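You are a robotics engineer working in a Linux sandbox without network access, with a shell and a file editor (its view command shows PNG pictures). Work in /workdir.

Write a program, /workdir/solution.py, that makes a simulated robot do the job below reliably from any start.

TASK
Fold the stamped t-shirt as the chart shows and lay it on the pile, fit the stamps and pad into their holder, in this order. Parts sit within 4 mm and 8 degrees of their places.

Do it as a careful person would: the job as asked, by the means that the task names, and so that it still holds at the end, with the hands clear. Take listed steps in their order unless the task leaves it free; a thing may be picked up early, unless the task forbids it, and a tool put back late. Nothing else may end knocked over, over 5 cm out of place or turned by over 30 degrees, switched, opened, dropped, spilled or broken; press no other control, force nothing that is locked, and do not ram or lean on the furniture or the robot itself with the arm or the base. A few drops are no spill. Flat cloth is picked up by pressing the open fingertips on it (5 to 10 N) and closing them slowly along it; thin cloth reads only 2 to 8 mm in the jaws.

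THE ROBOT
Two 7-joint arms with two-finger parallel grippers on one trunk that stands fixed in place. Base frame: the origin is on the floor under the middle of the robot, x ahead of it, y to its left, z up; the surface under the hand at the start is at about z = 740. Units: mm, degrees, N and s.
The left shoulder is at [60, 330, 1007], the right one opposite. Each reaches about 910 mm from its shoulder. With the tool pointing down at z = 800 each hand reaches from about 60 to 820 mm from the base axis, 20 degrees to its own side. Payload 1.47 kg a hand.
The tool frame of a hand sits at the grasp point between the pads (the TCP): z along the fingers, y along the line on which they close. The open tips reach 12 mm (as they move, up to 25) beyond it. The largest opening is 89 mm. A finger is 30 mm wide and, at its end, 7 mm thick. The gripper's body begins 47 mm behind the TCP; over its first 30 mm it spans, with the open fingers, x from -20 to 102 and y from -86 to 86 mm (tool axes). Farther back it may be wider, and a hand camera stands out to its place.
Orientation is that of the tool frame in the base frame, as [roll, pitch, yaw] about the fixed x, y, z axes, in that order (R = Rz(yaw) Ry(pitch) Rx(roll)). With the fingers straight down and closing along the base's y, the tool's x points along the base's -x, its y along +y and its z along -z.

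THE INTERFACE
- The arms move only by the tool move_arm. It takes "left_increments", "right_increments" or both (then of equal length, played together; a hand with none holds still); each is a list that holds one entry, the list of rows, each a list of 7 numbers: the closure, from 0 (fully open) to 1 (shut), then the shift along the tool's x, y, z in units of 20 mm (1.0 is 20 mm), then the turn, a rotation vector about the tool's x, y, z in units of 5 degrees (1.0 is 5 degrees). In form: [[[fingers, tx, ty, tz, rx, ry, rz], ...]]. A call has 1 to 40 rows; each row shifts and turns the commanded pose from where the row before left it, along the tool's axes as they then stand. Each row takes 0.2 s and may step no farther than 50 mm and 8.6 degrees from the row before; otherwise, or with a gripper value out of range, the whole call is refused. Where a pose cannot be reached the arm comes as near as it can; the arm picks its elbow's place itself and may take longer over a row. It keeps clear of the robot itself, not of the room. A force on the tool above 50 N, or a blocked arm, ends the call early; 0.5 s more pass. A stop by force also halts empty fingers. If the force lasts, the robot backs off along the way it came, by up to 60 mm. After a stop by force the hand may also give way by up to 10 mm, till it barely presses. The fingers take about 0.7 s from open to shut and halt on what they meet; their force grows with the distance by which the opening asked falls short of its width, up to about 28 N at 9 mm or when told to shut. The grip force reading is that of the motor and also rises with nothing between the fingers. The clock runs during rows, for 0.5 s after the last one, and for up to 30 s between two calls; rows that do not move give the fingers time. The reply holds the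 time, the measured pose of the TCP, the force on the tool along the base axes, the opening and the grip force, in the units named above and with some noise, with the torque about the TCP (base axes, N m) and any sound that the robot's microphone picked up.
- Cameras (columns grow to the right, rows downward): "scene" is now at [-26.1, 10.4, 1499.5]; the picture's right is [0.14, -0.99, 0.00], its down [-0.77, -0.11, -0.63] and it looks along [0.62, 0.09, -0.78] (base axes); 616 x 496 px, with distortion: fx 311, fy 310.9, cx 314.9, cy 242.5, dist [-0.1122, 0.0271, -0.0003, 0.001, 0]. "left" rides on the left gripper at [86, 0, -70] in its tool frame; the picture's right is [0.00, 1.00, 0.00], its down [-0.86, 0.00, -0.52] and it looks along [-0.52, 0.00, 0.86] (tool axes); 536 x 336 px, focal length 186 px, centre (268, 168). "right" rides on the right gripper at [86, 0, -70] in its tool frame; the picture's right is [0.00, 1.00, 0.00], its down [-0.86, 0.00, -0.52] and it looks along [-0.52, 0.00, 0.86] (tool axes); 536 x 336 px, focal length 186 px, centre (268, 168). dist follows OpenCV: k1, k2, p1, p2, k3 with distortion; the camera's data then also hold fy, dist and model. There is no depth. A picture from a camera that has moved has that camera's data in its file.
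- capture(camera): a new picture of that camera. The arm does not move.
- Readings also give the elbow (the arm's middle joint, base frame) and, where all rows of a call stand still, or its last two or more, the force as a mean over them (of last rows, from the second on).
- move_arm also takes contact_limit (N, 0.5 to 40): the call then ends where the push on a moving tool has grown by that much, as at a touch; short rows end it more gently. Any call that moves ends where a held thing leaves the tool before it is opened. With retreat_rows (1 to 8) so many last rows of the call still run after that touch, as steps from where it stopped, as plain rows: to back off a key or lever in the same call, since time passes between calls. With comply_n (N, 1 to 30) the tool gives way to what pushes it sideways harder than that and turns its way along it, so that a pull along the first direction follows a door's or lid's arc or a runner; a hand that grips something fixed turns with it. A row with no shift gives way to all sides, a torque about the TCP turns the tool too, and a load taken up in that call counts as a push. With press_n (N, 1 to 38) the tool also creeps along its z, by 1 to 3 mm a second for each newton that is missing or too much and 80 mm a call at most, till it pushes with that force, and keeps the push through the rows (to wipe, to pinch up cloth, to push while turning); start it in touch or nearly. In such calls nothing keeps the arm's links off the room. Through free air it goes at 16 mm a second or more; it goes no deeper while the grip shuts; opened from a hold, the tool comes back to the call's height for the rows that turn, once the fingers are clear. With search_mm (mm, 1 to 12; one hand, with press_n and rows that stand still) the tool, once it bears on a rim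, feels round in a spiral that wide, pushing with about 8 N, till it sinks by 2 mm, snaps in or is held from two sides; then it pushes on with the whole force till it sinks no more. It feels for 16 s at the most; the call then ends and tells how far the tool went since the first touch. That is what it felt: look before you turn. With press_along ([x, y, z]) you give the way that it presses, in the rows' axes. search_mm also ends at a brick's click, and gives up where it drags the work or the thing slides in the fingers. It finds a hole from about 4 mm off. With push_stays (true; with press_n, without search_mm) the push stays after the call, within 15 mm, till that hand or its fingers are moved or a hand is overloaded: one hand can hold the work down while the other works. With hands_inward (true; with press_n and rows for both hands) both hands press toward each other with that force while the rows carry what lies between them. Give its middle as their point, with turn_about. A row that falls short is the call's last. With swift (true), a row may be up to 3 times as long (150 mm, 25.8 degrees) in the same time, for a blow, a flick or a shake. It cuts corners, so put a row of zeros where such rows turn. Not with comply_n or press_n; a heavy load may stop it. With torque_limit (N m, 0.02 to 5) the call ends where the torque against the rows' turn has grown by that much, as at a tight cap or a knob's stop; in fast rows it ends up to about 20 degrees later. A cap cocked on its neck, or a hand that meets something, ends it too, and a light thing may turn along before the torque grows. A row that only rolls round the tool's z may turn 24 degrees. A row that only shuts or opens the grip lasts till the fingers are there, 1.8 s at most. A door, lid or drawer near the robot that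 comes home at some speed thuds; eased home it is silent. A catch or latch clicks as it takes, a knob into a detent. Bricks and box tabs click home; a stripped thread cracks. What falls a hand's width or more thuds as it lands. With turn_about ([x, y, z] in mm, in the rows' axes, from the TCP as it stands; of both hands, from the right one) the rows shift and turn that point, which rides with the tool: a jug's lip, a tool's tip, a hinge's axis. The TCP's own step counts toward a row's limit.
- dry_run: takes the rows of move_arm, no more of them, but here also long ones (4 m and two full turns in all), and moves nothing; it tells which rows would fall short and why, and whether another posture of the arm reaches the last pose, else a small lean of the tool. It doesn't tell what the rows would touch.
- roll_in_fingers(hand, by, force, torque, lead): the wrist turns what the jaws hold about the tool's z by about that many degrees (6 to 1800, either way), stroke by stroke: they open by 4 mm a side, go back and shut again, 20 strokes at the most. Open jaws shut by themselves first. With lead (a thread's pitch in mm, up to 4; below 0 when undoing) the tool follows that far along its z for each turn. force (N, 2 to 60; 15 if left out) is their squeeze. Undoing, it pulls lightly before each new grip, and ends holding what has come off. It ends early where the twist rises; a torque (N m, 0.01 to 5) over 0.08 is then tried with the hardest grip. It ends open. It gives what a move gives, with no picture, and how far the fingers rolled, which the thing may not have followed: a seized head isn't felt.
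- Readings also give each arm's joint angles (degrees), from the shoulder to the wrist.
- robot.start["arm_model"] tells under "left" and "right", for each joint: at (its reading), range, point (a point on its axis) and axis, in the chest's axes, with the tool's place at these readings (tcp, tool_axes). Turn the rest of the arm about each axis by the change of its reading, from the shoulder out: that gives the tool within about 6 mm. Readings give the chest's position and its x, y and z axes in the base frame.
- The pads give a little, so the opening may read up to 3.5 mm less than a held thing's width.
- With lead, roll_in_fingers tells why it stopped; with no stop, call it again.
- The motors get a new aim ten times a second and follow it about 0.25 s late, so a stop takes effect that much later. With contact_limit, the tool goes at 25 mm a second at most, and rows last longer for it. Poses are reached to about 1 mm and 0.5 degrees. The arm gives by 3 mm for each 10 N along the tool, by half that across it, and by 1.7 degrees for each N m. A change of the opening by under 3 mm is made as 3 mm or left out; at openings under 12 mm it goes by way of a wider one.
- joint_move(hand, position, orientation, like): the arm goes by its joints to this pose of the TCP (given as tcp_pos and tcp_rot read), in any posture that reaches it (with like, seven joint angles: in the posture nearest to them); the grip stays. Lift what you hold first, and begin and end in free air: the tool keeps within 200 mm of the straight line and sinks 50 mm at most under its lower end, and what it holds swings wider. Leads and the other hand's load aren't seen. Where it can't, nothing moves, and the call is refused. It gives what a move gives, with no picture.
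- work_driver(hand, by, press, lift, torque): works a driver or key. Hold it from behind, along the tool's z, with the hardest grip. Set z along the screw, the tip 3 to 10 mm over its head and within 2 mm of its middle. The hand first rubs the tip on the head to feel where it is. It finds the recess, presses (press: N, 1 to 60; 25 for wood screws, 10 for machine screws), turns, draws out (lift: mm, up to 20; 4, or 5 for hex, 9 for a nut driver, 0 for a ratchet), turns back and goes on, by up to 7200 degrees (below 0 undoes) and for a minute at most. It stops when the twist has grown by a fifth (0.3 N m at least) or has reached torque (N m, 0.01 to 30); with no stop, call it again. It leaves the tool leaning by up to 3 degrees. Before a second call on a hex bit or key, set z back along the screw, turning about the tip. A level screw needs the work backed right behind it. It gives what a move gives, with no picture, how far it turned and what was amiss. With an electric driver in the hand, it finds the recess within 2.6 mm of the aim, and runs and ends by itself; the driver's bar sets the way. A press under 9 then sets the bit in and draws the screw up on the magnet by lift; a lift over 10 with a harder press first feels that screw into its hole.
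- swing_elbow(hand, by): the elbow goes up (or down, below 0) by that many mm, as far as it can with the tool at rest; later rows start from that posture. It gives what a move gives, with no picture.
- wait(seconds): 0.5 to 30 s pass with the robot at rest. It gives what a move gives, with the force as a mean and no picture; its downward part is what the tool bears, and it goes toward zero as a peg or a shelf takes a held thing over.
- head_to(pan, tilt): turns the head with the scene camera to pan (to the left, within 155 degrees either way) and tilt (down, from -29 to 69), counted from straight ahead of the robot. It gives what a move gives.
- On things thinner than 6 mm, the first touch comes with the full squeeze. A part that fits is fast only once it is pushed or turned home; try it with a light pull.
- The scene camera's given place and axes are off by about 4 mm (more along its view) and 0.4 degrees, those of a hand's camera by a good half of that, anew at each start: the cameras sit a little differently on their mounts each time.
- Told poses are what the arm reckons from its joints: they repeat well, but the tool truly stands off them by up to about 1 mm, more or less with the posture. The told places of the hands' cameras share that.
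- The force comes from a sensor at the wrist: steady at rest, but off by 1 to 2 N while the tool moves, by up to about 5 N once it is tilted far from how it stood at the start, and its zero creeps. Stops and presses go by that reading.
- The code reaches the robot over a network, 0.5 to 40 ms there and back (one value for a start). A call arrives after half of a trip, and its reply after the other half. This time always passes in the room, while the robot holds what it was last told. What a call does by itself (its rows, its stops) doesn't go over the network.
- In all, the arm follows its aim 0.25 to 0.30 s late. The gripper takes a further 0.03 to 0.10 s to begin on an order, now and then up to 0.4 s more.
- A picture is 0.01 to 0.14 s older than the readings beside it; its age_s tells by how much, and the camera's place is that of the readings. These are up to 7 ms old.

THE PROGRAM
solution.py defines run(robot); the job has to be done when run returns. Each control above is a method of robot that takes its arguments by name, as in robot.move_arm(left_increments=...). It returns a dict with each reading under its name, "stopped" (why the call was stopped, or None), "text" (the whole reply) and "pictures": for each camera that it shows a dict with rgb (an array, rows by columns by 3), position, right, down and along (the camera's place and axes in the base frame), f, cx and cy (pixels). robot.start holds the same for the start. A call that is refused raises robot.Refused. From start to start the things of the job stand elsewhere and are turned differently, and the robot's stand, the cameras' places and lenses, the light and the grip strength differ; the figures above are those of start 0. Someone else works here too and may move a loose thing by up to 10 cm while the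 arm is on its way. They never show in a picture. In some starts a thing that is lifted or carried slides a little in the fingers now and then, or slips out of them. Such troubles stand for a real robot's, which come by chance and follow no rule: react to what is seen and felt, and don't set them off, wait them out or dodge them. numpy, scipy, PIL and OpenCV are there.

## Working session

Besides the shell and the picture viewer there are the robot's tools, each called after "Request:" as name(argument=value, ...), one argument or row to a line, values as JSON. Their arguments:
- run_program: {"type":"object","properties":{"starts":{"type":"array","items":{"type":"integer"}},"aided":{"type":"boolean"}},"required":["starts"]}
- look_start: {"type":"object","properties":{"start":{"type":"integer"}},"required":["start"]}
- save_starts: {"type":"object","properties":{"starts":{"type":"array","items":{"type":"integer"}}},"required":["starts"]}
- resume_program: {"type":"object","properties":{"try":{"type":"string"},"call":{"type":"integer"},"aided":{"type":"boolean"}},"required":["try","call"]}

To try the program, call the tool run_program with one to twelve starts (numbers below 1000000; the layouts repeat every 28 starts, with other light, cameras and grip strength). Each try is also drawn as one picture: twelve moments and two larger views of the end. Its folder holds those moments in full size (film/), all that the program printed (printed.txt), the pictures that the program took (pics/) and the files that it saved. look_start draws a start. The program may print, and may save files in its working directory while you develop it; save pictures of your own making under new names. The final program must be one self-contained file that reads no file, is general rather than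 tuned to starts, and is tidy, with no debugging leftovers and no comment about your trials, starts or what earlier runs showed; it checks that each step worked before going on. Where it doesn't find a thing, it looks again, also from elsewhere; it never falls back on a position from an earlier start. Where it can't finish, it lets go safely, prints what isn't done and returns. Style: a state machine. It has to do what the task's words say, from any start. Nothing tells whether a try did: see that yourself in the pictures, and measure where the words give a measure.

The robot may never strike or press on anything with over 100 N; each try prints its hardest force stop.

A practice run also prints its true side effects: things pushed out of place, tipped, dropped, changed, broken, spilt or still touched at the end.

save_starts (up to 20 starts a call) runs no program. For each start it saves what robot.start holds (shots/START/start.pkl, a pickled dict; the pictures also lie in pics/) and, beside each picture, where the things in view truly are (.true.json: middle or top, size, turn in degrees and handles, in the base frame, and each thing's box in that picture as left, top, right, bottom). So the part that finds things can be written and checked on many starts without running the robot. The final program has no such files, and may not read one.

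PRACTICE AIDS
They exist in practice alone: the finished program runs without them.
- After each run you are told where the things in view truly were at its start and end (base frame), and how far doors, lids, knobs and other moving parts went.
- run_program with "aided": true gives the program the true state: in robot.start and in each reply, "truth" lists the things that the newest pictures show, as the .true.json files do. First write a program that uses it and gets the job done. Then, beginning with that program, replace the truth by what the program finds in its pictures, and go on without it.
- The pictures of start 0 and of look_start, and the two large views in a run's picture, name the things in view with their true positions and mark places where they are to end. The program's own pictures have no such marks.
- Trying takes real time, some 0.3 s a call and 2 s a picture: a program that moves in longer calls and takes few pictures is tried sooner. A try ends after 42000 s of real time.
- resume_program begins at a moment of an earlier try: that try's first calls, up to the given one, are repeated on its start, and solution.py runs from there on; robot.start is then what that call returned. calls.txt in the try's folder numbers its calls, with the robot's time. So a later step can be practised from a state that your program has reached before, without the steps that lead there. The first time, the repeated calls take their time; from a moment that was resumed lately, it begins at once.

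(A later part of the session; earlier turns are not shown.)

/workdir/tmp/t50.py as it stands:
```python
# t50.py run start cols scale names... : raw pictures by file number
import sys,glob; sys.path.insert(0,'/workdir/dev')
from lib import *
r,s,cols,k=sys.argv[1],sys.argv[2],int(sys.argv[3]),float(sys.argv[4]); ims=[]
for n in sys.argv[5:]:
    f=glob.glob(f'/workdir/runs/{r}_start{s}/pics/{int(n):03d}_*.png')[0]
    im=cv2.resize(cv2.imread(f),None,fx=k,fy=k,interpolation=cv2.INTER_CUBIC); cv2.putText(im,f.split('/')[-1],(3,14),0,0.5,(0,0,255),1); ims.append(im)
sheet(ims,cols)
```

Request:
run_program(
  starts=[612,613,614,615,616,617,618,619,620,621,622,623],
)

```text
start 612: the program ran to its end; ended at 860 s after 377 calls; force stops 0; side effects: none; picture: runs/047_start612/film.png
truly, at the start (base frame, mm): stamped t-shirt middle [529.0, -539.0, 766.0], its own corners (two of the hem, then the upper outer ends) [[544.0, -550.0, 741.0], [526.0, -486.0, 741.0], [514.0, -446.0, 745.0], [574.0, -627.0, 741.0]], the middle of its top edge [558.0, -428.0, 741.0], 24% lying open; stamp holder middle [687.0, -180.0, 748.0], turned 31.0 degrees; round fabric stamp middle [423.0, -331.0, 754.0], turned 178.0 degrees; square fabric stamp middle [501.0, -177.0, 754.0], turned -6.0 degrees; hexagon fabric stamp middle [329.0, -207.0, 754.0], turned 92.0 degrees; oblong fabric stamp middle [372.0, -85.0, 754.0], turned -104.0 degrees; fabric ink pad middle [383.0, 30.0, 751.0], turned -98.0 degrees
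truly, at the end (base frame, mm): stamped t-shirt middle [481.0, -842.0, 797.0], its own corners (two of the hem, then the upper outer ends) [[559.0, -780.0, 787.0], [560.0, -844.0, 788.0], [480.0, -854.0, 803.0], [490.0, -787.0, 791.0]], the middle of its top edge [602.0, -808.0, 782.0], 27% lying open; stamp holder middle [687.0, -188.0, 748.0], turned 31.0 degrees; round fabric stamp middle [622.0, -191.0, 762.0], turned -108.0 degrees; square fabric stamp middle [672.0, -161.0, 762.0], turned -59.0 degrees; hexagon fabric stamp middle [653.0, -243.0, 762.0], turned 151.0 degrees; oblong fabric stamp middle [701.0, -211.0, 762.0], turned -149.0 degrees; fabric ink pad middle [736.0, -159.0, 759.0], turned 31.0 degrees; folded t-shirt middle [493.0, -843.0, 771.0], turned -71.0 degrees; folded t-shirt middle [500.0, -838.0, 750.0], turned -75.0 degrees
Done.

start 613: the program ran to its end; ended at 827 s after 368 calls; force stops 0; side effects: none; picture: runs/047_start613/film.png
truly, at the start (base frame, mm): stamped t-shirt middle [615.0, -352.0, 766.0], its own corners (two of the hem, then the upper outer ends) [[630.0, -365.0, 741.0], [618.0, -299.0, 741.0], [609.0, -258.0, 745.0], [653.0, -444.0, 741.0]], the middle of its top edge [654.0, -244.0, 741.0], 24% lying open; stamp holder middle [672.0, -122.0, 748.0], turned 125.0 degrees; round fabric stamp middle [362.0, -66.0, 754.0], turned -161.0 degrees; square fabric stamp middle [407.0, 165.0, 754.0], turned 36.0 degrees; hexagon fabric stamp middle [390.0, -149.0, 754.0], turned -27.0 degrees; oblong fabric stamp middle [493.0, 124.0, 754.0], turned 136.0 degrees; fabric ink pad middle [484.0, -136.0, 751.0], turned 14.0 degrees
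truly, at the end (base frame, mm): stamped t-shirt middle [526.0, -636.0, 796.0], its own corners (two of the hem, then the upper outer ends) [[614.0, -582.0, 789.0], [621.0, -680.0, 798.0], [575.0, -685.0, 804.0], [521.0, -574.0, 796.0]], the middle of its top edge [641.0, -633.0, 783.0], 28% lying open; stamp holder middle [675.0, -125.0, 748.0], turned 125.0 degrees; round fabric stamp middle [683.0, -191.0, 762.0], turned 171.0 degrees; square fabric stamp middle [649.0, -144.0, 762.0], turned 35.0 degrees; hexagon fabric stamp middle [732.0, -157.0, 762.0], turned -55.0 degrees; oblong fabric stamp middle [698.0, -110.0, 762.0], turned 125.0 degrees; fabric ink pad middle [642.0, -78.0, 759.0], turned -55.0 degrees; folded t-shirt middle [538.0, -645.0, 771.0], turned -86.0 degrees; folded t-shirt middle [546.0, -642.0, 750.0], turned -90.0 degrees
Trying to clear the work zone: stopped in row 16 (left hand): the held thing left the tool; the commanded pose is now the measured one
Trying to clear the work zone: the square stamp is not where it was
Done.

start 614: the program ran to its end; ended at 768 s after 371 calls; force stops 0; side effects: none; picture: runs/047_start614/film.png
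truly, at the start (base frame, mm): stamped t-shirt middle [537.0, -199.0, 766.0], its own corners (two of the hem, then the upper outer ends) [[553.0, -208.0, 741.0], [529.0, -146.0, 741.0], [513.0, -107.0, 745.0], [590.0, -282.0, 741.0]], the middle of its top edge [555.0, -85.0, 741.0], 24% lying open; stamp holder middle [662.0, 246.0, 748.0], turned -162.0 degrees; round fabric stamp middle [312.0, 291.0, 754.0], turned -163.0 degrees; square fabric stamp middle [412.0, 230.0, 754.0], turned -180.0 degrees; hexagon fabric stamp middle [366.0, 148.0, 754.0], turned -71.0 degrees; oblong fabric stamp middle [566.0, 81.0, 754.0], turned 168.0 degrees; fabric ink pad middle [492.0, 275.0, 751.0], turned 150.0 degrees
truly, at the end (base frame, mm): stamped t-shirt middle [434.0, -602.0, 796.0], its own corners (two of the hem, then the upper outer ends) [[511.0, -536.0, 791.0], [543.0, -608.0, 792.0], [475.0, -627.0, 794.0], [424.0, -564.0, 796.0]], the middle of its top edge [550.0, -587.0, 783.0], 27% lying open; stamp holder middle [658.0, 250.0, 748.0], turned -161.0 degrees; round fabric stamp middle [723.0, 238.0, 762.0], turned 150.0 degrees; square fabric stamp middle [668.0, 219.0, 762.0], turned -161.0 degrees; hexagon fabric stamp middle [704.0, 295.0, 762.0], turned -101.0 degrees; oblong fabric stamp middle [649.0, 276.0, 762.0], turned -161.0 degrees; fabric ink pad middle [605.0, 232.0, 759.0], turned -161.0 degrees; folded t-shirt middle [443.0, -601.0, 771.0], turned -79.0 degrees; folded t-shirt middle [452.0, -591.0, 750.0], turned -82.0 degrees
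Trying to clear the work zone: stopped in row 6 (left hand): the held thing left the tool; the commanded pose is now the measured one
Trying to clear the work zone: the oblong stamp is not squarely in the fingers
Trying to put the holder back: stopped in row 6 (left hand): the held thing left the tool; the commanded pose is now the measured one
Done.

start 615: the program ran to its end; ended at 901 s after 384 calls; force stops 0; side effects: none; picture: runs/047_start615/film.png
truly, at the start (base frame, mm): stamped t-shirt middle [648.0, -466.0, 766.0], its own corners (two of the hem, then the upper outer ends) [[664.0, -477.0, 741.0], [645.0, -413.0, 741.0], [632.0, -373.0, 745.0], [694.0, -554.0, 741.0]], the middle of its top edge [676.0, -355.0, 741.0], 24% lying open; stamp holder middle [705.0, -66.0, 748.0], turned 121.0 degrees; round fabric stamp middle [510.0, 152.0, 754.0], turned -81.0 degrees; square fabric stamp middle [509.0, -112.0, 754.0], turned 170.0 degrees; hexagon fabric stamp middle [444.0, -131.0, 754.0], turned -148.0 degrees; oblong fabric stamp middle [491.0, 31.0, 754.0], turned 65.0 degrees; fabric ink pad middle [507.0, -255.0, 751.0], turned 114.0 degrees
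truly, at the end (base frame, mm): stamped t-shirt middle [682.0, -820.0, 794.0], its own corners (two of the hem, then the upper outer ends) [[773.0, -774.0, 788.0], [784.0, -850.0, 791.0], [742.0, -906.0, 782.0], [704.0, -832.0, 798.0]], the middle of its top edge [796.0, -787.0, 783.0], 28% lying open; stamp holder middle [704.0, -69.0, 748.0], turned 121.0 degrees; round fabric stamp middle [709.0, -135.0, 762.0], turned -135.0 degrees; square fabric stamp middle [676.0, -85.0, 762.0], turned 121.0 degrees; hexagon fabric stamp middle [760.0, -105.0, 762.0], turned -119.0 degrees; oblong fabric stamp middle [727.0, -56.0, 762.0], turned 121.0 degrees; fabric ink pad middle [676.0, -21.0, 759.0], turned 122.0 degrees
Trying to clear the work zone: the oblong stamp is not squarely in the fingers
Done.

start 616: the program ran to its end; ended at 679 s after 321 calls; force stops 0; side effects: none; picture: runs/047_start616/film.png
truly, at the start (base frame, mm): stamped t-shirt middle [640.0, -99.0, 766.0], its own corners (two of the hem, then the upper outer ends) [[656.0, -109.0, 741.0], [634.0, -46.0, 741.0], [620.0, -6.0, 745.0], [689.0, -185.0, 741.0]], the middle of its top edge [663.0, 14.0, 741.0], 24% lying open; stamp holder middle [731.0, 253.0, 748.0], turned -22.0 degrees; round fabric stamp middle [444.0, 209.0, 754.0], turned 49.0 degrees; square fabric stamp middle [378.0, 183.0, 754.0], turned -101.0 degrees; hexagon fabric stamp middle [569.0, 125.0, 754.0], turned 145.0 degrees; oblong fabric stamp middle [471.0, 77.0, 754.0], turned 151.0 degrees; fabric ink pad middle [423.0, 300.0, 751.0], turned -80.0 degrees; folded t-shirt middle [529.0, -402.0, 771.0], turned -111.0 degrees; folded t-shirt middle [539.0, -398.0, 750.0], turned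 -114.0 degrees
truly, at the end (base frame, mm): stamped t-shirt middle [524.0, -402.0, 796.0], its own corners (two of the hem, then the upper outer ends) [[625.0, -376.0, 788.0], [594.0, -469.0, 787.0], [559.0, -446.0, 804.0], [538.0, -412.0, 789.0]], the middle of its top edge [635.0, -448.0, 782.0], 29% lying open; stamp holder middle [732.0, 250.0, 748.0], turned -22.0 degrees; round fabric stamp middle [689.0, 301.0, 762.0], turned 63.0 degrees; square fabric stamp middle [744.0, 279.0, 762.0], turned -22.0 degrees; hexagon fabric stamp middle [668.0, 245.0, 762.0], turned 158.0 degrees; oblong fabric stamp middle [722.0, 224.0, 762.0], turned 158.0 degrees; fabric ink pad middle [784.0, 229.0, 759.0], turned -22.0 degrees; folded t-shirt middle [530.0, -402.0, 771.0], turned -111.0 degrees
Done.

start 617: the program ran to its end; ended at 704 s after 328 calls; force stops 0; side effects: none; picture: runs/047_start617/film.png
truly, at the start (base frame, mm): stamped t-shirt middle [570.0, -185.0, 766.0], its own corners (two of the hem, then the upper outer ends) [[589.0, -183.0, 741.0], [535.0, -145.0, 741.0], [500.0, -121.0, 745.0], [661.0, -224.0, 741.0]], the middle of its top edge [523.0, -80.0, 741.0], 24% lying open; stamp holder middle [605.0, 97.0, 748.0], turned 142.0 degrees; round fabric stamp middle [451.0, 331.0, 754.0], turned 98.0 degrees; square fabric stamp middle [446.0, -4.0, 754.0], turned 147.0 degrees; hexagon fabric stamp middle [352.0, 72.0, 754.0], turned -92.0 degrees; oblong fabric stamp middle [336.0, 232.0, 754.0], turned -83.0 degrees; fabric ink pad middle [438.0, 244.0, 751.0], turned 87.0 degrees; folded t-shirt middle [483.0, -477.0, 771.0], turned -75.0 degrees; folded t-shirt middle [493.0, -465.0, 750.0], turned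 -77.0 degrees; folding chart middle [797.0, -275.0, 873.0], turned -92.0 degrees
truly, at the end (base frame, mm): stamped t-shirt middle [463.0, -482.0, 795.0], its own corners (two of the hem, then the upper outer ends) [[547.0, -422.0, 792.0], [559.0, -475.0, 793.0], [505.0, -503.0, 790.0], [435.0, -441.0, 793.0]], the middle of its top edge [575.0, -447.0, 783.0], 27% lying open; stamp holder middle [606.0, 95.0, 748.0], turned 142.0 degrees; round fabric stamp middle [633.0, 36.0, 762.0], turned 87.0 degrees; square fabric stamp middle [587.0, 71.0, 762.0], turned 142.0 degrees; hexagon fabric stamp middle [670.0, 82.0, 762.0], turned -97.0 degrees; oblong fabric stamp middle [622.0, 117.0, 762.0], turned -37.0 degrees; fabric ink pad middle [561.0, 131.0, 759.0], turned 142.0 degrees; folded t-shirt middle [477.0, -482.0, 771.0], turned -74.0 degrees; folded t-shirt middle [483.0, -473.0, 750.0], turned -76.0 degrees
Trying to put the holder back: the holder is not squarely in the fingers
Done.

start 618: the program ran to its end; ended at 722 s after 334 calls; force stops 0; side effects: none; picture: runs/047_start618/film.png
truly, at the start (base frame, mm): stamped t-shirt middle [570.0, -195.0, 766.0], its own corners (two of the hem, then the upper outer ends) [[588.0, -200.0, 741.0], [552.0, -144.0, 741.0], [528.0, -110.0, 745.0], [639.0, -265.0, 741.0]], the middle of its top edge [564.0, -78.0, 741.0], 24% lying open; stamp holder middle [655.0, 265.0, 748.0], turned 138.0 degrees; round fabric stamp middle [466.0, 269.0, 754.0], turned 98.0 degrees; square fabric stamp middle [476.0, -43.0, 754.0], turned -52.0 degrees; hexagon fabric stamp middle [666.0, 99.0, 754.0], turned 110.0 degrees; oblong fabric stamp middle [537.0, -35.0, 754.0], turned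 -1.0 degrees; fabric ink pad middle [442.0, 133.0, 751.0], turned 88.0 degrees
truly, at the end (base frame, mm): stamped t-shirt middle [610.0, -526.0, 795.0], its own corners (two of the hem, then the upper outer ends) [[688.0, -482.0, 786.0], [694.0, -542.0, 789.0], [656.0, -497.0, 802.0], [618.0, -511.0, 796.0]], the middle of its top edge [733.0, -524.0, 783.0], 30% lying open; stamp holder middle [657.0, 269.0, 748.0], turned 138.0 degrees; round fabric stamp middle [680.0, 206.0, 762.0], turned 97.0 degrees; square fabric stamp middle [637.0, 246.0, 762.0], turned 48.0 degrees; hexagon fabric stamp middle [719.0, 252.0, 762.0], turned 78.0 degrees; oblong fabric stamp middle [676.0, 290.0, 762.0], turned -42.0 degrees; fabric ink pad middle [617.0, 307.0, 759.0], turned 138.0 degrees
Trying to clear the work zone: the holder is not squarely in the fingers
Done.

start 619: the program ran to its end; ended at 831 s after 363 calls; force stops 0; side effects: none; picture: runs/047_start619/film.png
truly, at the start (base frame, mm): stamped t-shirt middle [629.0, -202.0, 766.0], its own corners (two of the hem, then the upper outer ends) [[648.0, -205.0, 741.0], [606.0, -154.0, 741.0], [578.0, -123.0, 745.0], [706.0, -264.0, 741.0]], the middle of its top edge [609.0, -88.0, 741.0], 24% lying open; stamp holder middle [706.0, 223.0, 748.0], turned 90.0 degrees; round fabric stamp middle [587.0, -66.0, 756.0], turned -123.0 degrees; square fabric stamp middle [486.0, 305.0, 754.0], turned -16.0 degrees; hexagon fabric stamp middle [475.0, 178.0, 754.0], turned 142.0 degrees; oblong fabric stamp middle [601.0, 16.0, 754.0], turned -99.0 degrees; fabric ink pad middle [565.0, 190.0, 751.0], turned -17.0 degrees
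truly, at the end (base frame, mm): stamped t-shirt middle [561.0, -644.0, 799.0], its own corners (two of the hem, then the upper outer ends) [[592.0, -549.0, 783.0], [627.0, -720.0, 783.0], [590.0, -683.0, 796.0], [567.0, -637.0, 814.0]], the middle of its top edge [687.0, -622.0, 782.0], 28% lying open; stamp holder middle [710.0, 234.0, 748.0], turned 90.0 degrees; round fabric stamp middle [679.0, 176.0, 762.0], turned -71.0 degrees; square fabric stamp middle [679.0, 234.0, 762.0], turned 0.0 degrees; hexagon fabric stamp middle [739.0, 176.0, 762.0], turned 92.0 degrees; oblong fabric stamp middle [738.0, 235.0, 762.0], turned -90.0 degrees; fabric ink pad middle [710.0, 289.0, 759.0], turned -90.0 degrees; folded t-shirt middle [573.0, -642.0, 771.0], turned -78.0 degrees; folded t-shirt middle [582.0, -635.0, 750.0], turned -81.0 degrees
Trying to clear the work zone: stopped in row 2 (left hand): the held thing left the tool; the commanded pose is now the measured one
Trying to clear the work zone: the oblong stamp is not where it was
Done.

start 620: the program ran to its end; ended at 960 s after 416 calls; force stops 0; side effects: none; picture: runs/047_start620/film.png
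truly, at the start (base frame, mm): stamped t-shirt middle [604.0, -591.0, 766.0], its own corners (two of the hem, then the upper outer ends) [[622.0, -595.0, 741.0], [580.0, -543.0, 741.0], [554.0, -510.0, 745.0], [679.0, -654.0, 741.0]], the middle of its top edge [587.0, -477.0, 741.0], 24% lying open; stamp holder middle [679.0, -209.0, 748.0], turned 82.0 degrees; round fabric stamp middle [467.0, -332.0, 754.0], turned 141.0 degrees; square fabric stamp middle [404.0, -35.0, 754.0], turned -91.0 degrees; hexagon fabric stamp middle [348.0, -200.0, 754.0], turned 99.0 degrees; oblong fabric stamp middle [341.0, -316.0, 754.0], turned -172.0 degrees; fabric ink pad middle [486.0, -72.0, 751.0], turned 169.0 degrees
truly, at the end (base frame, mm): stamped t-shirt middle [473.0, -959.0, 795.0], its own corners (two of the hem, then the upper outer ends) [[577.0, -905.0, 788.0], [569.0, -995.0, 795.0], [508.0, -982.0, 791.0], [478.0, -982.0, 788.0]], the middle of its top edge [587.0, -963.0, 783.0], 28% lying open; stamp holder middle [686.0, -210.0, 748.0], turned 83.0 degrees; round fabric stamp middle [647.0, -264.0, 762.0], turned 164.0 degrees; square fabric stamp middle [654.0, -206.0, 762.0], turned -97.0 degrees; hexagon fabric stamp middle [706.0, -271.0, 762.0], turned -157.0 degrees; oblong fabric stamp middle [713.0, -214.0, 762.0], turned -97.0 degrees; fabric ink pad middle [694.0, -155.0, 759.0], turned 83.0 degrees; folded t-shirt middle [483.0, -962.0, 771.0], turned -93.0 degrees; folded t-shirt middle [489.0, -968.0, 750.0], turned -97.0 degrees
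Done.

start 621: the program ran to its end; ended at 646 s after 293 calls; force stops 0; side effects: none; picture: runs/047_start621/film.png
truly, at the start (base frame, mm): stamped t-shirt middle [583.0, -172.0, 766.0], its own corners (two of the hem, then the upper outer ends) [[602.0, -175.0, 741.0], [557.0, -126.0, 741.0], [529.0, -95.0, 745.0], [662.0, -231.0, 741.0]], the middle of its top edge [560.0, -60.0, 741.0], 24% lying open; stamp holder middle [525.0, 110.0, 748.0], turned 151.0 degrees; round fabric stamp middle [679.0, 297.0, 754.0], turned -29.0 degrees; square fabric stamp middle [459.0, 258.0, 754.0], turned 92.0 degrees; hexagon fabric stamp middle [368.0, 9.0, 754.0], turned 131.0 degrees; oblong fabric stamp middle [742.0, 269.0, 754.0], turned 164.0 degrees; fabric ink pad middle [537.0, 386.0, 751.0], turned -81.0 degrees
truly, at the end (base frame, mm): stamped t-shirt middle [477.0, -511.0, 795.0], its own corners (two of the hem, then the upper outer ends) [[560.0, -475.0, 794.0], [577.0, -533.0, 793.0], [533.0, -537.0, 799.0], [481.0, -423.0, 801.0]], the middle of its top edge [594.0, -495.0, 783.0], 28% lying open; stamp holder middle [527.0, 111.0, 748.0], turned 152.0 degrees; round fabric stamp middle [563.0, 56.0, 762.0], turned -26.0 degrees; square fabric stamp middle [512.0, 82.0, 762.0], turned 62.0 degrees; hexagon fabric stamp middle [591.0, 108.0, 762.0], turned 92.0 degrees; oblong fabric stamp middle [540.0, 135.0, 762.0], turned 152.0 degrees; fabric ink pad middle [478.0, 137.0, 759.0], turned -28.0 degrees; folded t-shirt middle [488.0, -511.0, 771.0], turned -80.0 degrees; folded t-shirt middle [498.0, -502.0, 750.0], turned -83.0 degrees
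Trying to fit the stamps and the pad: the oblong stamp is not where it was
Done.

start 622: the program ran to its end; ended at 882 s after 384 calls; force stops 0; side effects: none; picture: runs/047_start622/film.png
truly, at the start (base frame, mm): stamped t-shirt middle [585.0, -134.0, 766.0], its own corners (two of the hem, then the upper outer ends) [[603.0, -140.0, 741.0], [567.0, -83.0, 741.0], [543.0, -48.0, 745.0], [654.0, -204.0, 741.0]], the middle of its top edge [580.0, -19.0, 741.0], 24% lying open; stamp holder middle [667.0, 105.0, 748.0], turned 59.0 degrees; round fabric stamp middle [515.0, 208.0, 754.0], turned 99.0 degrees; square fabric stamp middle [384.0, 114.0, 754.0], turned 158.0 degrees; hexagon fabric stamp middle [526.0, 281.0, 754.0], turned -28.0 degrees; oblong fabric stamp middle [528.0, 91.0, 754.0], turned 152.0 degrees; fabric ink pad middle [439.0, 13.0, 751.0], turned 96.0 degrees; folded t-shirt middle [652.0, -551.0, 771.0], turned -115.0 degrees; folded t-shirt middle [661.0, -547.0, 750.0], turned -118.0 degrees; folding chart middle [896.0, -92.0, 873.0], turned -87.0 degrees
truly, at the end (base frame, mm): stamped t-shirt middle [644.0, -544.0, 795.0], its own corners (two of the hem, then the upper outer ends) [[744.0, -535.0, 791.0], [723.0, -610.0, 790.0], [653.0, -531.0, 800.0], [659.0, -566.0, 790.0]], the middle of its top edge [752.0, -600.0, 782.0], 29% lying open; stamp holder middle [662.0, 110.0, 748.0], turned 56.0 degrees; round fabric stamp middle [603.0, 79.0, 762.0], turned 99.0 degrees; square fabric stamp middle [636.0, 128.0, 762.0], turned 148.0 degrees; hexagon fabric stamp middle [655.0, 46.0, 762.0], turned -63.0 degrees; oblong fabric stamp middle [685.0, 95.0, 762.0], turned 56.0 degrees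; fabric ink pad middle [693.0, 158.0, 759.0], turned -124.0 degrees
Done.

start 623: the program ran to its end; ended at 43 s after 31 calls; force stops 0; side effects: none; picture: runs/047_start623/film.png
truly, at the start (base frame, mm): stamped t-shirt middle [653.0, -649.0, 766.0], its own corners (two of the hem, then the upper outer ends) [[672.0, -650.0, 741.0], [624.0, -604.0, 741.0], [593.0, -575.0, 745.0], [737.0, -701.0, 741.0]], the middle of its top edge [622.0, -538.0, 741.0], 24% lying open; stamp holder middle [720.0, -264.0, 748.0], turned -63.0 degrees; round fabric stamp middle [409.0, -103.0, 754.0], turned -83.0 degrees; square fabric stamp middle [636.0, -87.0, 754.0], turned 157.0 degrees; hexagon fabric stamp middle [442.0, -432.0, 754.0], turned 74.0 degrees; oblong fabric stamp middle [478.0, -217.0, 754.0], turned 99.0 degrees; fabric ink pad middle [597.0, -465.0, 751.0], turned 0.0 degrees
truly, at the end (base frame, mm): stamped t-shirt middle [653.0, -649.0, 766.0], its own corners (two of the hem, then the upper outer ends) [[672.0, -650.0, 741.0], [624.0, -604.0, 741.0], [593.0, -575.0, 745.0], [737.0, -701.0, 741.0]], the middle of its top edge [622.0, -538.0, 741.0], 24% lying open; stamp holder middle [720.0, -264.0, 748.0], turned -63.0 degrees; round fabric stamp middle [409.0, -103.0, 754.0], turned -83.0 degrees; square fabric stamp middle [636.0, -87.0, 754.0], turned 157.0 degrees; hexagon fabric stamp middle [442.0, -432.0, 754.0], turned 74.0 degrees; oblong fabric stamp middle [478.0, -217.0, 754.0], turned 99.0 degrees; fabric ink pad middle [597.0, -465.0, 751.0], turned 0.0 degrees; folded t-shirt middle [526.0, -942.0, 771.0], turned -113.0 degrees; folded t-shirt middle [535.0, -937.0, 750.0], turned -115.0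 degrees
Trying to find the things of the job: the pile was not found
Trying to find the things of the job: the pile was not found
Trying to find the things of the job: the pile was not found
Not done: find the things of the job, fit the square stamp, fit the round stamp, fit the hexagon stamp, fit the oblong stamp, fit the ink pad
```

```bash
cd /workdir; md5sum solution.py; cp solution.py tmp/solution_047.py; ls runs/047_start623/pics | grep png | tr '\n' ' '; ls runs/047_start612/pics | wc -l; python tmp/t50.py 047 623 3 1.0 $(ls runs/047_start623/pics | grep png | grep -v ^000 | cut -c1-3 | head -6)
```

```text
7cc18b74d6e1a397c1b43b77628cdf1c  solution.py
000_left.png 000_right.png 000_scene.png 005_scene.png 007_scene.png 009_right.png 012_right.png 017_scene.png 018_scene.png 020_right.png 023_right.png 028_scene.png 029_scene.png 031_right.png 034_right.png 144
```

View /workdir/tmp/a.png

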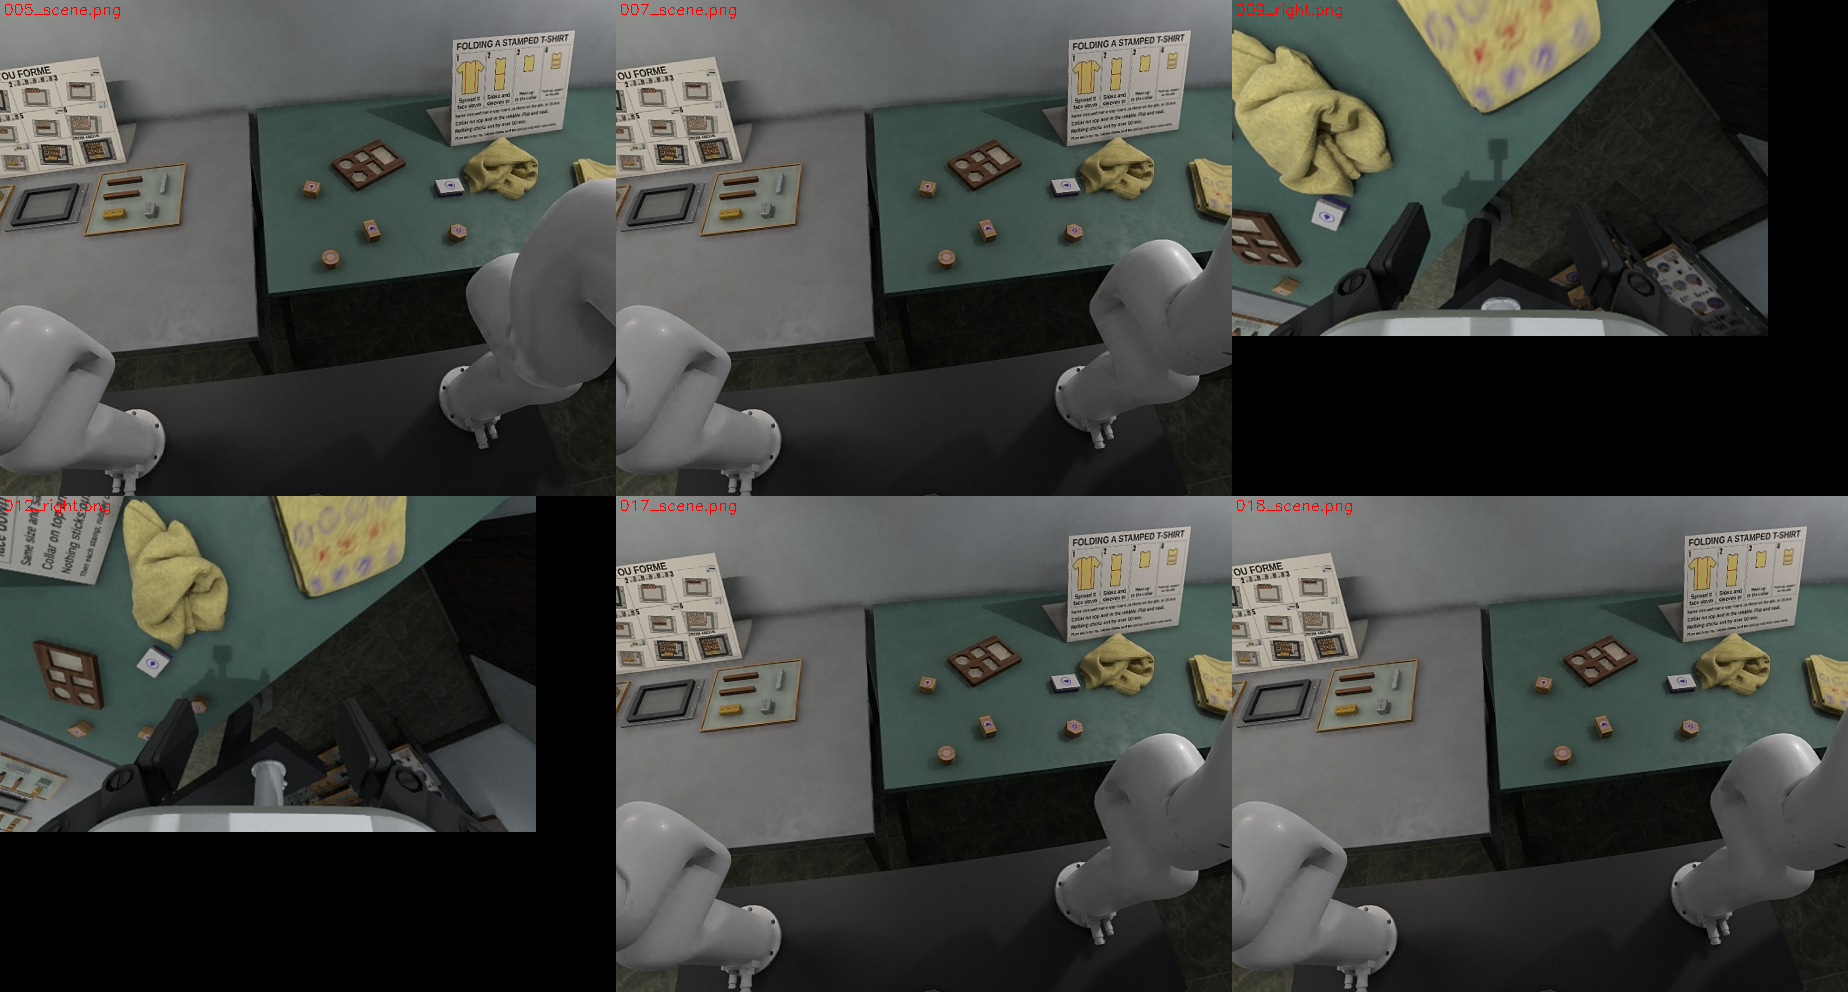

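```bash
cd /workdir; md5sum solution.py tmp/solution_047.py; ls runs | tail -14; cat src/f_scene.py | head -330
```

```text
7cc18b74d6e1a397c1b43b77628cdf1c  solution.py
7cc18b74d6e1a397c1b43b77628cdf1c  tmp/solution_047.py
046_start602
046_start610
047_start612
047_start613
047_start614
047_start615
047_start616
047_start617
047_start618
047_start619
047_start620
047_start621
047_start622
047_start623
# ---------------------------------------------------------------- where everything is

ZONE_HALF = 275.0


class Scene:
    """Finds the things of the job and keeps track of them."""

    def __init__(self, arms, eyes):
        self.arms, self.eyes = arms, eyes
        self.table = self.lane = self.heap = self.holder = self.pile = self.cover = None
        self.parts, self.fitted, self.homes = {}, set(), {}
        self.clues = {}

    # -- looking

    def overview(self, y):
        self.arms.rest(*HANDS)
        return self.eyes.look_toward(np.array([500.0, y]))

    def close_view(self, target, distance, roll=None, hand=None):
        """A picture from the nearer hand, with its wrist rolled about as given or as it is."""
        hand = hand or nearer_hand(target)
        roll = roll or np.clip(twist(hand, self.arms.pose(hand)), 90, 270)
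        for farther, turn in itertools.product((0, 60, 160), (0, -30, 30, -60, 60, -90, 90)):
            pose = looking(hand, target, distance + farther, azimuth(hand, target) + roll + turn)
            if self.table.allows(hand, pose):
                self.arms.rest(OTHER[hand])
                self.arms.travel({hand: pose})
                return self.eyes.look(hand)
        raise Trouble('a place could not be looked at')

    def table_grid(self, cell):
        front, left = self.table.front, self.table.left
        return Grid((front - 80, left - TABLE_WIDTH), (front + 640, left + 460), cell)

    # -- the first survey

    def survey(self):
        for y in (-80, -300, 100):
            view = self.overview(y)
            self.table = find_table(view)
            if self.table:
                self.arms.clearance = self.table.clearance
                self.arms.resting[RIGHT][1] = max(self.table.left - TABLE_WIDTH + 165, -730)
                view = self.overview(y)
                self.table = find_table(view) or self.table
                self.holder = find_holder(view, self.table_grid(4.0))
            if self.holder:
                break
        else:
            raise Trouble('the table with the chart and the holder was not found')
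        self.survey_pile(view)
        self.holder = self.true_camera(self.holder, view)
        self.lane = self.best_lane()
        self.heap = self.shirt(self.eyes.renewed(view), TABLE + 10).outline[::4]
        self.find_parts(self.eyes.renewed(view))

    def best_lane(self):
        """The y along which the shirt is spread: clear of the pile, and farther left where that gives it more room."""
        table = self.table
        least = max(-60 if 280 < table.front < 375 else 0, self.pile.outline[:, 1].max() + ZONE_HALF + 10)
        return min(np.minimum(least + np.arange(0, 70, 10), table.left - 235),
                   key=lambda lane: lane + 4 * max(table.front + SHIRT_LENGTH - table.room_for_shirt(lane), 0))

    def survey_pile(self, overview):
        from_head = rough = find_pile(overview, self.table_grid(4.0))
        for y in (self.table.left - 1080, self.table.left - 880):
            spot = np.array([self.table.front + 230, y])
            rough = rough or find_pile(self.close_view(raised(spot, TABLE), 430, 180), Grid.around(spot, 330, 3.0))
        if not rough:
            raise Trouble('the pile was not found')
        sightings = [(overview, from_head)] if from_head else []
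        for roll in (90, 270):
            view = self.close_view(rough.top, 330, roll, RIGHT)
            rough = find_pile(view, Grid.around(rough.frame.origin, 200, 2.0))
            if not rough:
                raise Trouble('the pile was lost from sight')
            sightings.append((view, rough))
        agreeing = [(view, seen) for view, seen in sightings if length(seen.top - rough.top) < 30]
        self.pile = self.eyes.calibrate(agreeing, 0.5)

    def true_camera(self, item, overview=None, hand=None):
        """Looks at a thing from two opposite sides, which shows how the hand's camera sits on its mount."""
        sightings = [(overview, item)] if overview else []
        for roll in (270, 90):
            view = self.close_view(item.top, 245 if item.shape is HOLDER else 175, roll, hand)
            item, score = fit(view, item, 22, 4)
            if score < 0.3:
                raise Trouble(f'the {item.shape.name} was lost from sight')
            sightings.append((view, item))
        for view, item in sightings[-2:]:
            self.eyes.gauge(view, item)
        return self.eyes.calibrate(sightings, 1.5)

    # -- finding what is missing

    def lose(self, shape, xy):
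        """Notes that the holder or a part is not where it should be, and where to look for it first."""
        self.clues[shape] = xy
        self.parts.pop(shape, None)
        self.fitted.discard(shape)

    def find_lost(self):
        if HOLDER in self.clues:
            self.find_holder()
        if len(self.parts) < len(PARTS):
            self.find_parts()

    def find_holder(self):
        clue = self.clues[HOLDER]
        rough = (find_holder(self.close_view(raised(clue, TABLE), 380), Grid.around(clue, 250, 3.0), self.fitted)
                 or find_holder(self.overview(clue[1]), self.table_grid(4.0), self.fitted))
        if not rough:
            raise Trouble('the holder was not found')
        self.clues[HOLDER] = rough.frame.origin
        self.sight_holder(rough)
        del self.clues[HOLDER]

    def small_things(self, overview):
        """Where something small stands on the table, on the holder's side of the pile."""
        grid = self.table_grid(3.0)
        top = TopView(overview, grid, TABLE + 14)
        ahead, aside = np.moveaxis(self.table.chart.local(grid.xy), -1, 0)
        inside = (grid.depth(grid.fill(self.table.outline)) > 12) & (grid.xy[..., 1] > self.home(self.pile).top[1] + 150)
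        inside &= (ahead < -20) | (np.abs(aside) > self.table.chart_width / 2 + 30)
        things = inside & top.seen & ~top.green & ~grid.grown(top.cloth & ~top.wood, 6)
        things &= ~grid.fill(overview.silhouette(self.holder, top.z), 10)
        things &= ~grid.grown(grid.depth(things) > 42, 55)
        return sorted(spots_of(grid, things, 8), key=lambda spot: length(spot - self.holder.frame.origin))

    def labels_about(self, xy):
        return labels_near(self.close_view(raised(xy, TABLE + 26), 280), xy, TABLE, 200)

    def likely_spots(self, overview):
        """Places to look for parts: near where they were lost, where the head sees something, then everywhere."""
        for shape in [shape for shape in self.clues if shape is not HOLDER]:
            clue = self.clues.pop(shape)
            yield from [*self.labels_about(clue), clue]
        yield from self.small_things(overview or self.overview(self.holder.top[1]))
        yield from self.labels_about(self.holder.frame.origin)
        for y, ahead in itertools.product((150, 420, 690, -150), (90, 260, 420)):
            with contextlib.suppress(Trouble):
                yield from self.labels_about(np.array([self.table.front + ahead, self.table.left - y]))

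    def find_parts(self, overview=None):
        for spot in self.likely_spots(overview):
            if self.unknown(spot):
                view = self.close_view(raised(spot, TABLE + 26), 170)
                for label in () if self.name_fallen(view, spot) else labels_near(view, spot, TABLE, 45)[:1]:
                    item = self.unknown(label) and self.name_part(view, label)
                    from_head, score = fit(overview, item, 8, 0) if item and overview else (None, 0)
                    if score > 0.3:
                        self.eyes.calibrate([(overview, from_head), (view, item)], 0.6)
            if len(self.parts) == len(PARTS):
                break

    def unknown(self, xy):
        return all(length(xy - item.frame.origin) > 22 for item in self.parts.values())

    def name_part(self, view, label):
        """Tells which part bears a label and notes it; None if it is no part."""
        on_holder, foot = view.carry_to(label, TABLE + 26, self.holder.top[2] + 22), TABLE
        if gap_to(self.holder.outline, [on_holder]) < 0:
            label, foot = on_holder, self.holder.top[2] - 4
        fits = identify(view, label, [shape for shape in PARTS if shape not in self.fitted], foot)
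        item, score = max(fits, key=lambda result: result[1] + 0.02 * (result[0].shape not in self.parts))
        return self.update(item) if is_part(item, score) else None

    def name_fallen(self, view, xy):
        """Notes a missing stamp that lies about here with its rubber showing; None if there is none."""
        shapes = [shape for shape, stamp in FALLEN.items() if stamp not in self.parts]
        item = find_fallen(view, xy, shapes, [self.holder, *self.parts.values()])
        return item and self.update(item)

    # -- keeping track

    def sight_holder(self, guess):
        view = self.close_view(guess.top, 245)
        holder, score = fit(view, guess, 18, 6, self.fitted)
        if score < 0.3:
            self.lose(HOLDER, guess.frame.origin)
            raise Trouble('the holder is not where it was')
        self.update(holder)
        return view

    def check_wells(self):
        """Finds the holder anew and checks that the fitted parts are still in their wells."""
        view = self.sight_holder(self.holder)
        labels = labels_near(view, self.holder.frame.origin, self.holder.top[2] - WELL_DEPTH, 110)
        for shape in list(self.fitted):
            place = self.well(shape).frame.origin
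            if all(length(label - place) > 18 for label in labels):
                self.lose(shape, place)
                raise Trouble(f'the {shape.name} is not in its well')

    def sight_pile(self):
        """Finds the pile near its last place, by its print or by that of the shirt that lies on it."""
        view = self.close_view(self.pile.top, 340, hand=RIGHT)
        grid = Grid.around(self.pile.frame.origin, 240, 2.0)
        seen = find_pile(view, grid, STACK_HEIGHT if self.cover else PILE.height)
        if seen:
            self.pile = replace(seen, frame=seen.frame.shifted(*self.cover)) if self.cover else seen
        elif self.cover:
            raise Trouble('the pile is not where it was')
        else:
            self.survey_pile(self.overview(self.pile.top[1]))
        return self.pile

    def sight_stack(self):
        """Notes where the pile lies under the shirt's print. Tells whether the shirt lies square on the pile."""
        pile, grid = self.pile.frame, Grid.around(self.pile.frame.origin, 200, 2.0)
        view = self.close_view(self.pile.top, 340, hand=RIGHT)
        seen = find_pile(view, grid, STACK_HEIGHT)
        if not seen:
            raise Trouble('the print does not show on the pile')
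        self.cover = (seen.frame.local(pile.origin), pile.angle - seen.frame.angle)
        shirt = Cloth(view, grid, TABLE + STACK_HEIGHT, np.True_)
        return seen.frame.near(pile, 50, 12) and shirt.outside(self.pile.outline, 15) < 300

    def home(self, item):
        """Where the holder or the pile stood before the robot moved it."""
        return self.homes.get(item.shape, item)

    def well(self, shape):
        """A part as it sits in its well."""
        return Item(shape, self.holder.frame.shifted(shape.well), self.holder.top[2] - WELL_DEPTH)

    def update(self, item):
        """Notes where a thing is. A loose part that was thought to be where another part now is, is forgotten."""
        if item.shape is HOLDER:
            self.holder = item
            for shape in self.fitted:
                self.update(self.well(shape))
        else:
            self.parts = {shape: other for shape, other in self.parts.items()
                          if shape in self.fitted or length(other.frame.origin - item.frame.origin) > 22}
            self.parts[item.shape] = item
        return item

    def obstacles(self, item):
        """The outlines of the rigid things that the fingers must miss when they hold this one."""
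        others = [other.outline for other in self.parts.values() if other.shape is not item.shape]
        return others + ([self.holder.outline] if item.shape is not HOLDER and item.foot == TABLE else [])

    def relief(self, item):
        """How high the things stand that a carried thing has to pass over, on the room's grid."""
        known = ROOM.fill(self.table.outline, 70) | self.table.spare
        things = [(other.outline, other.top[2] - TABLE + 5) for other in (self.holder, *self.parts.values())
                  if other.shape is not item.shape]
        things += [(outline, 75) for outline in (self.pile.outline, self.heap) if outline is not None]
        return np.max([45 * ~known] + [height * ROOM.fill(outline, 10) for outline, height in things], axis=0)

    def in_zone(self, xy):
        return (xy[..., 1] < self.lane + ZONE_HALF) & (xy[..., 0] < self.table.front + 500)

    def shirt(self, view, z, grid=None):
        """The shirt on the table, apart from the pile."""
        grid = grid or self.table_grid(2.5)
        pile = grid.fill(view.silhouette(self.pile, z), 16)
        return Cloth(view, grid, z, self.table.bare(grid) & ~pile)
```

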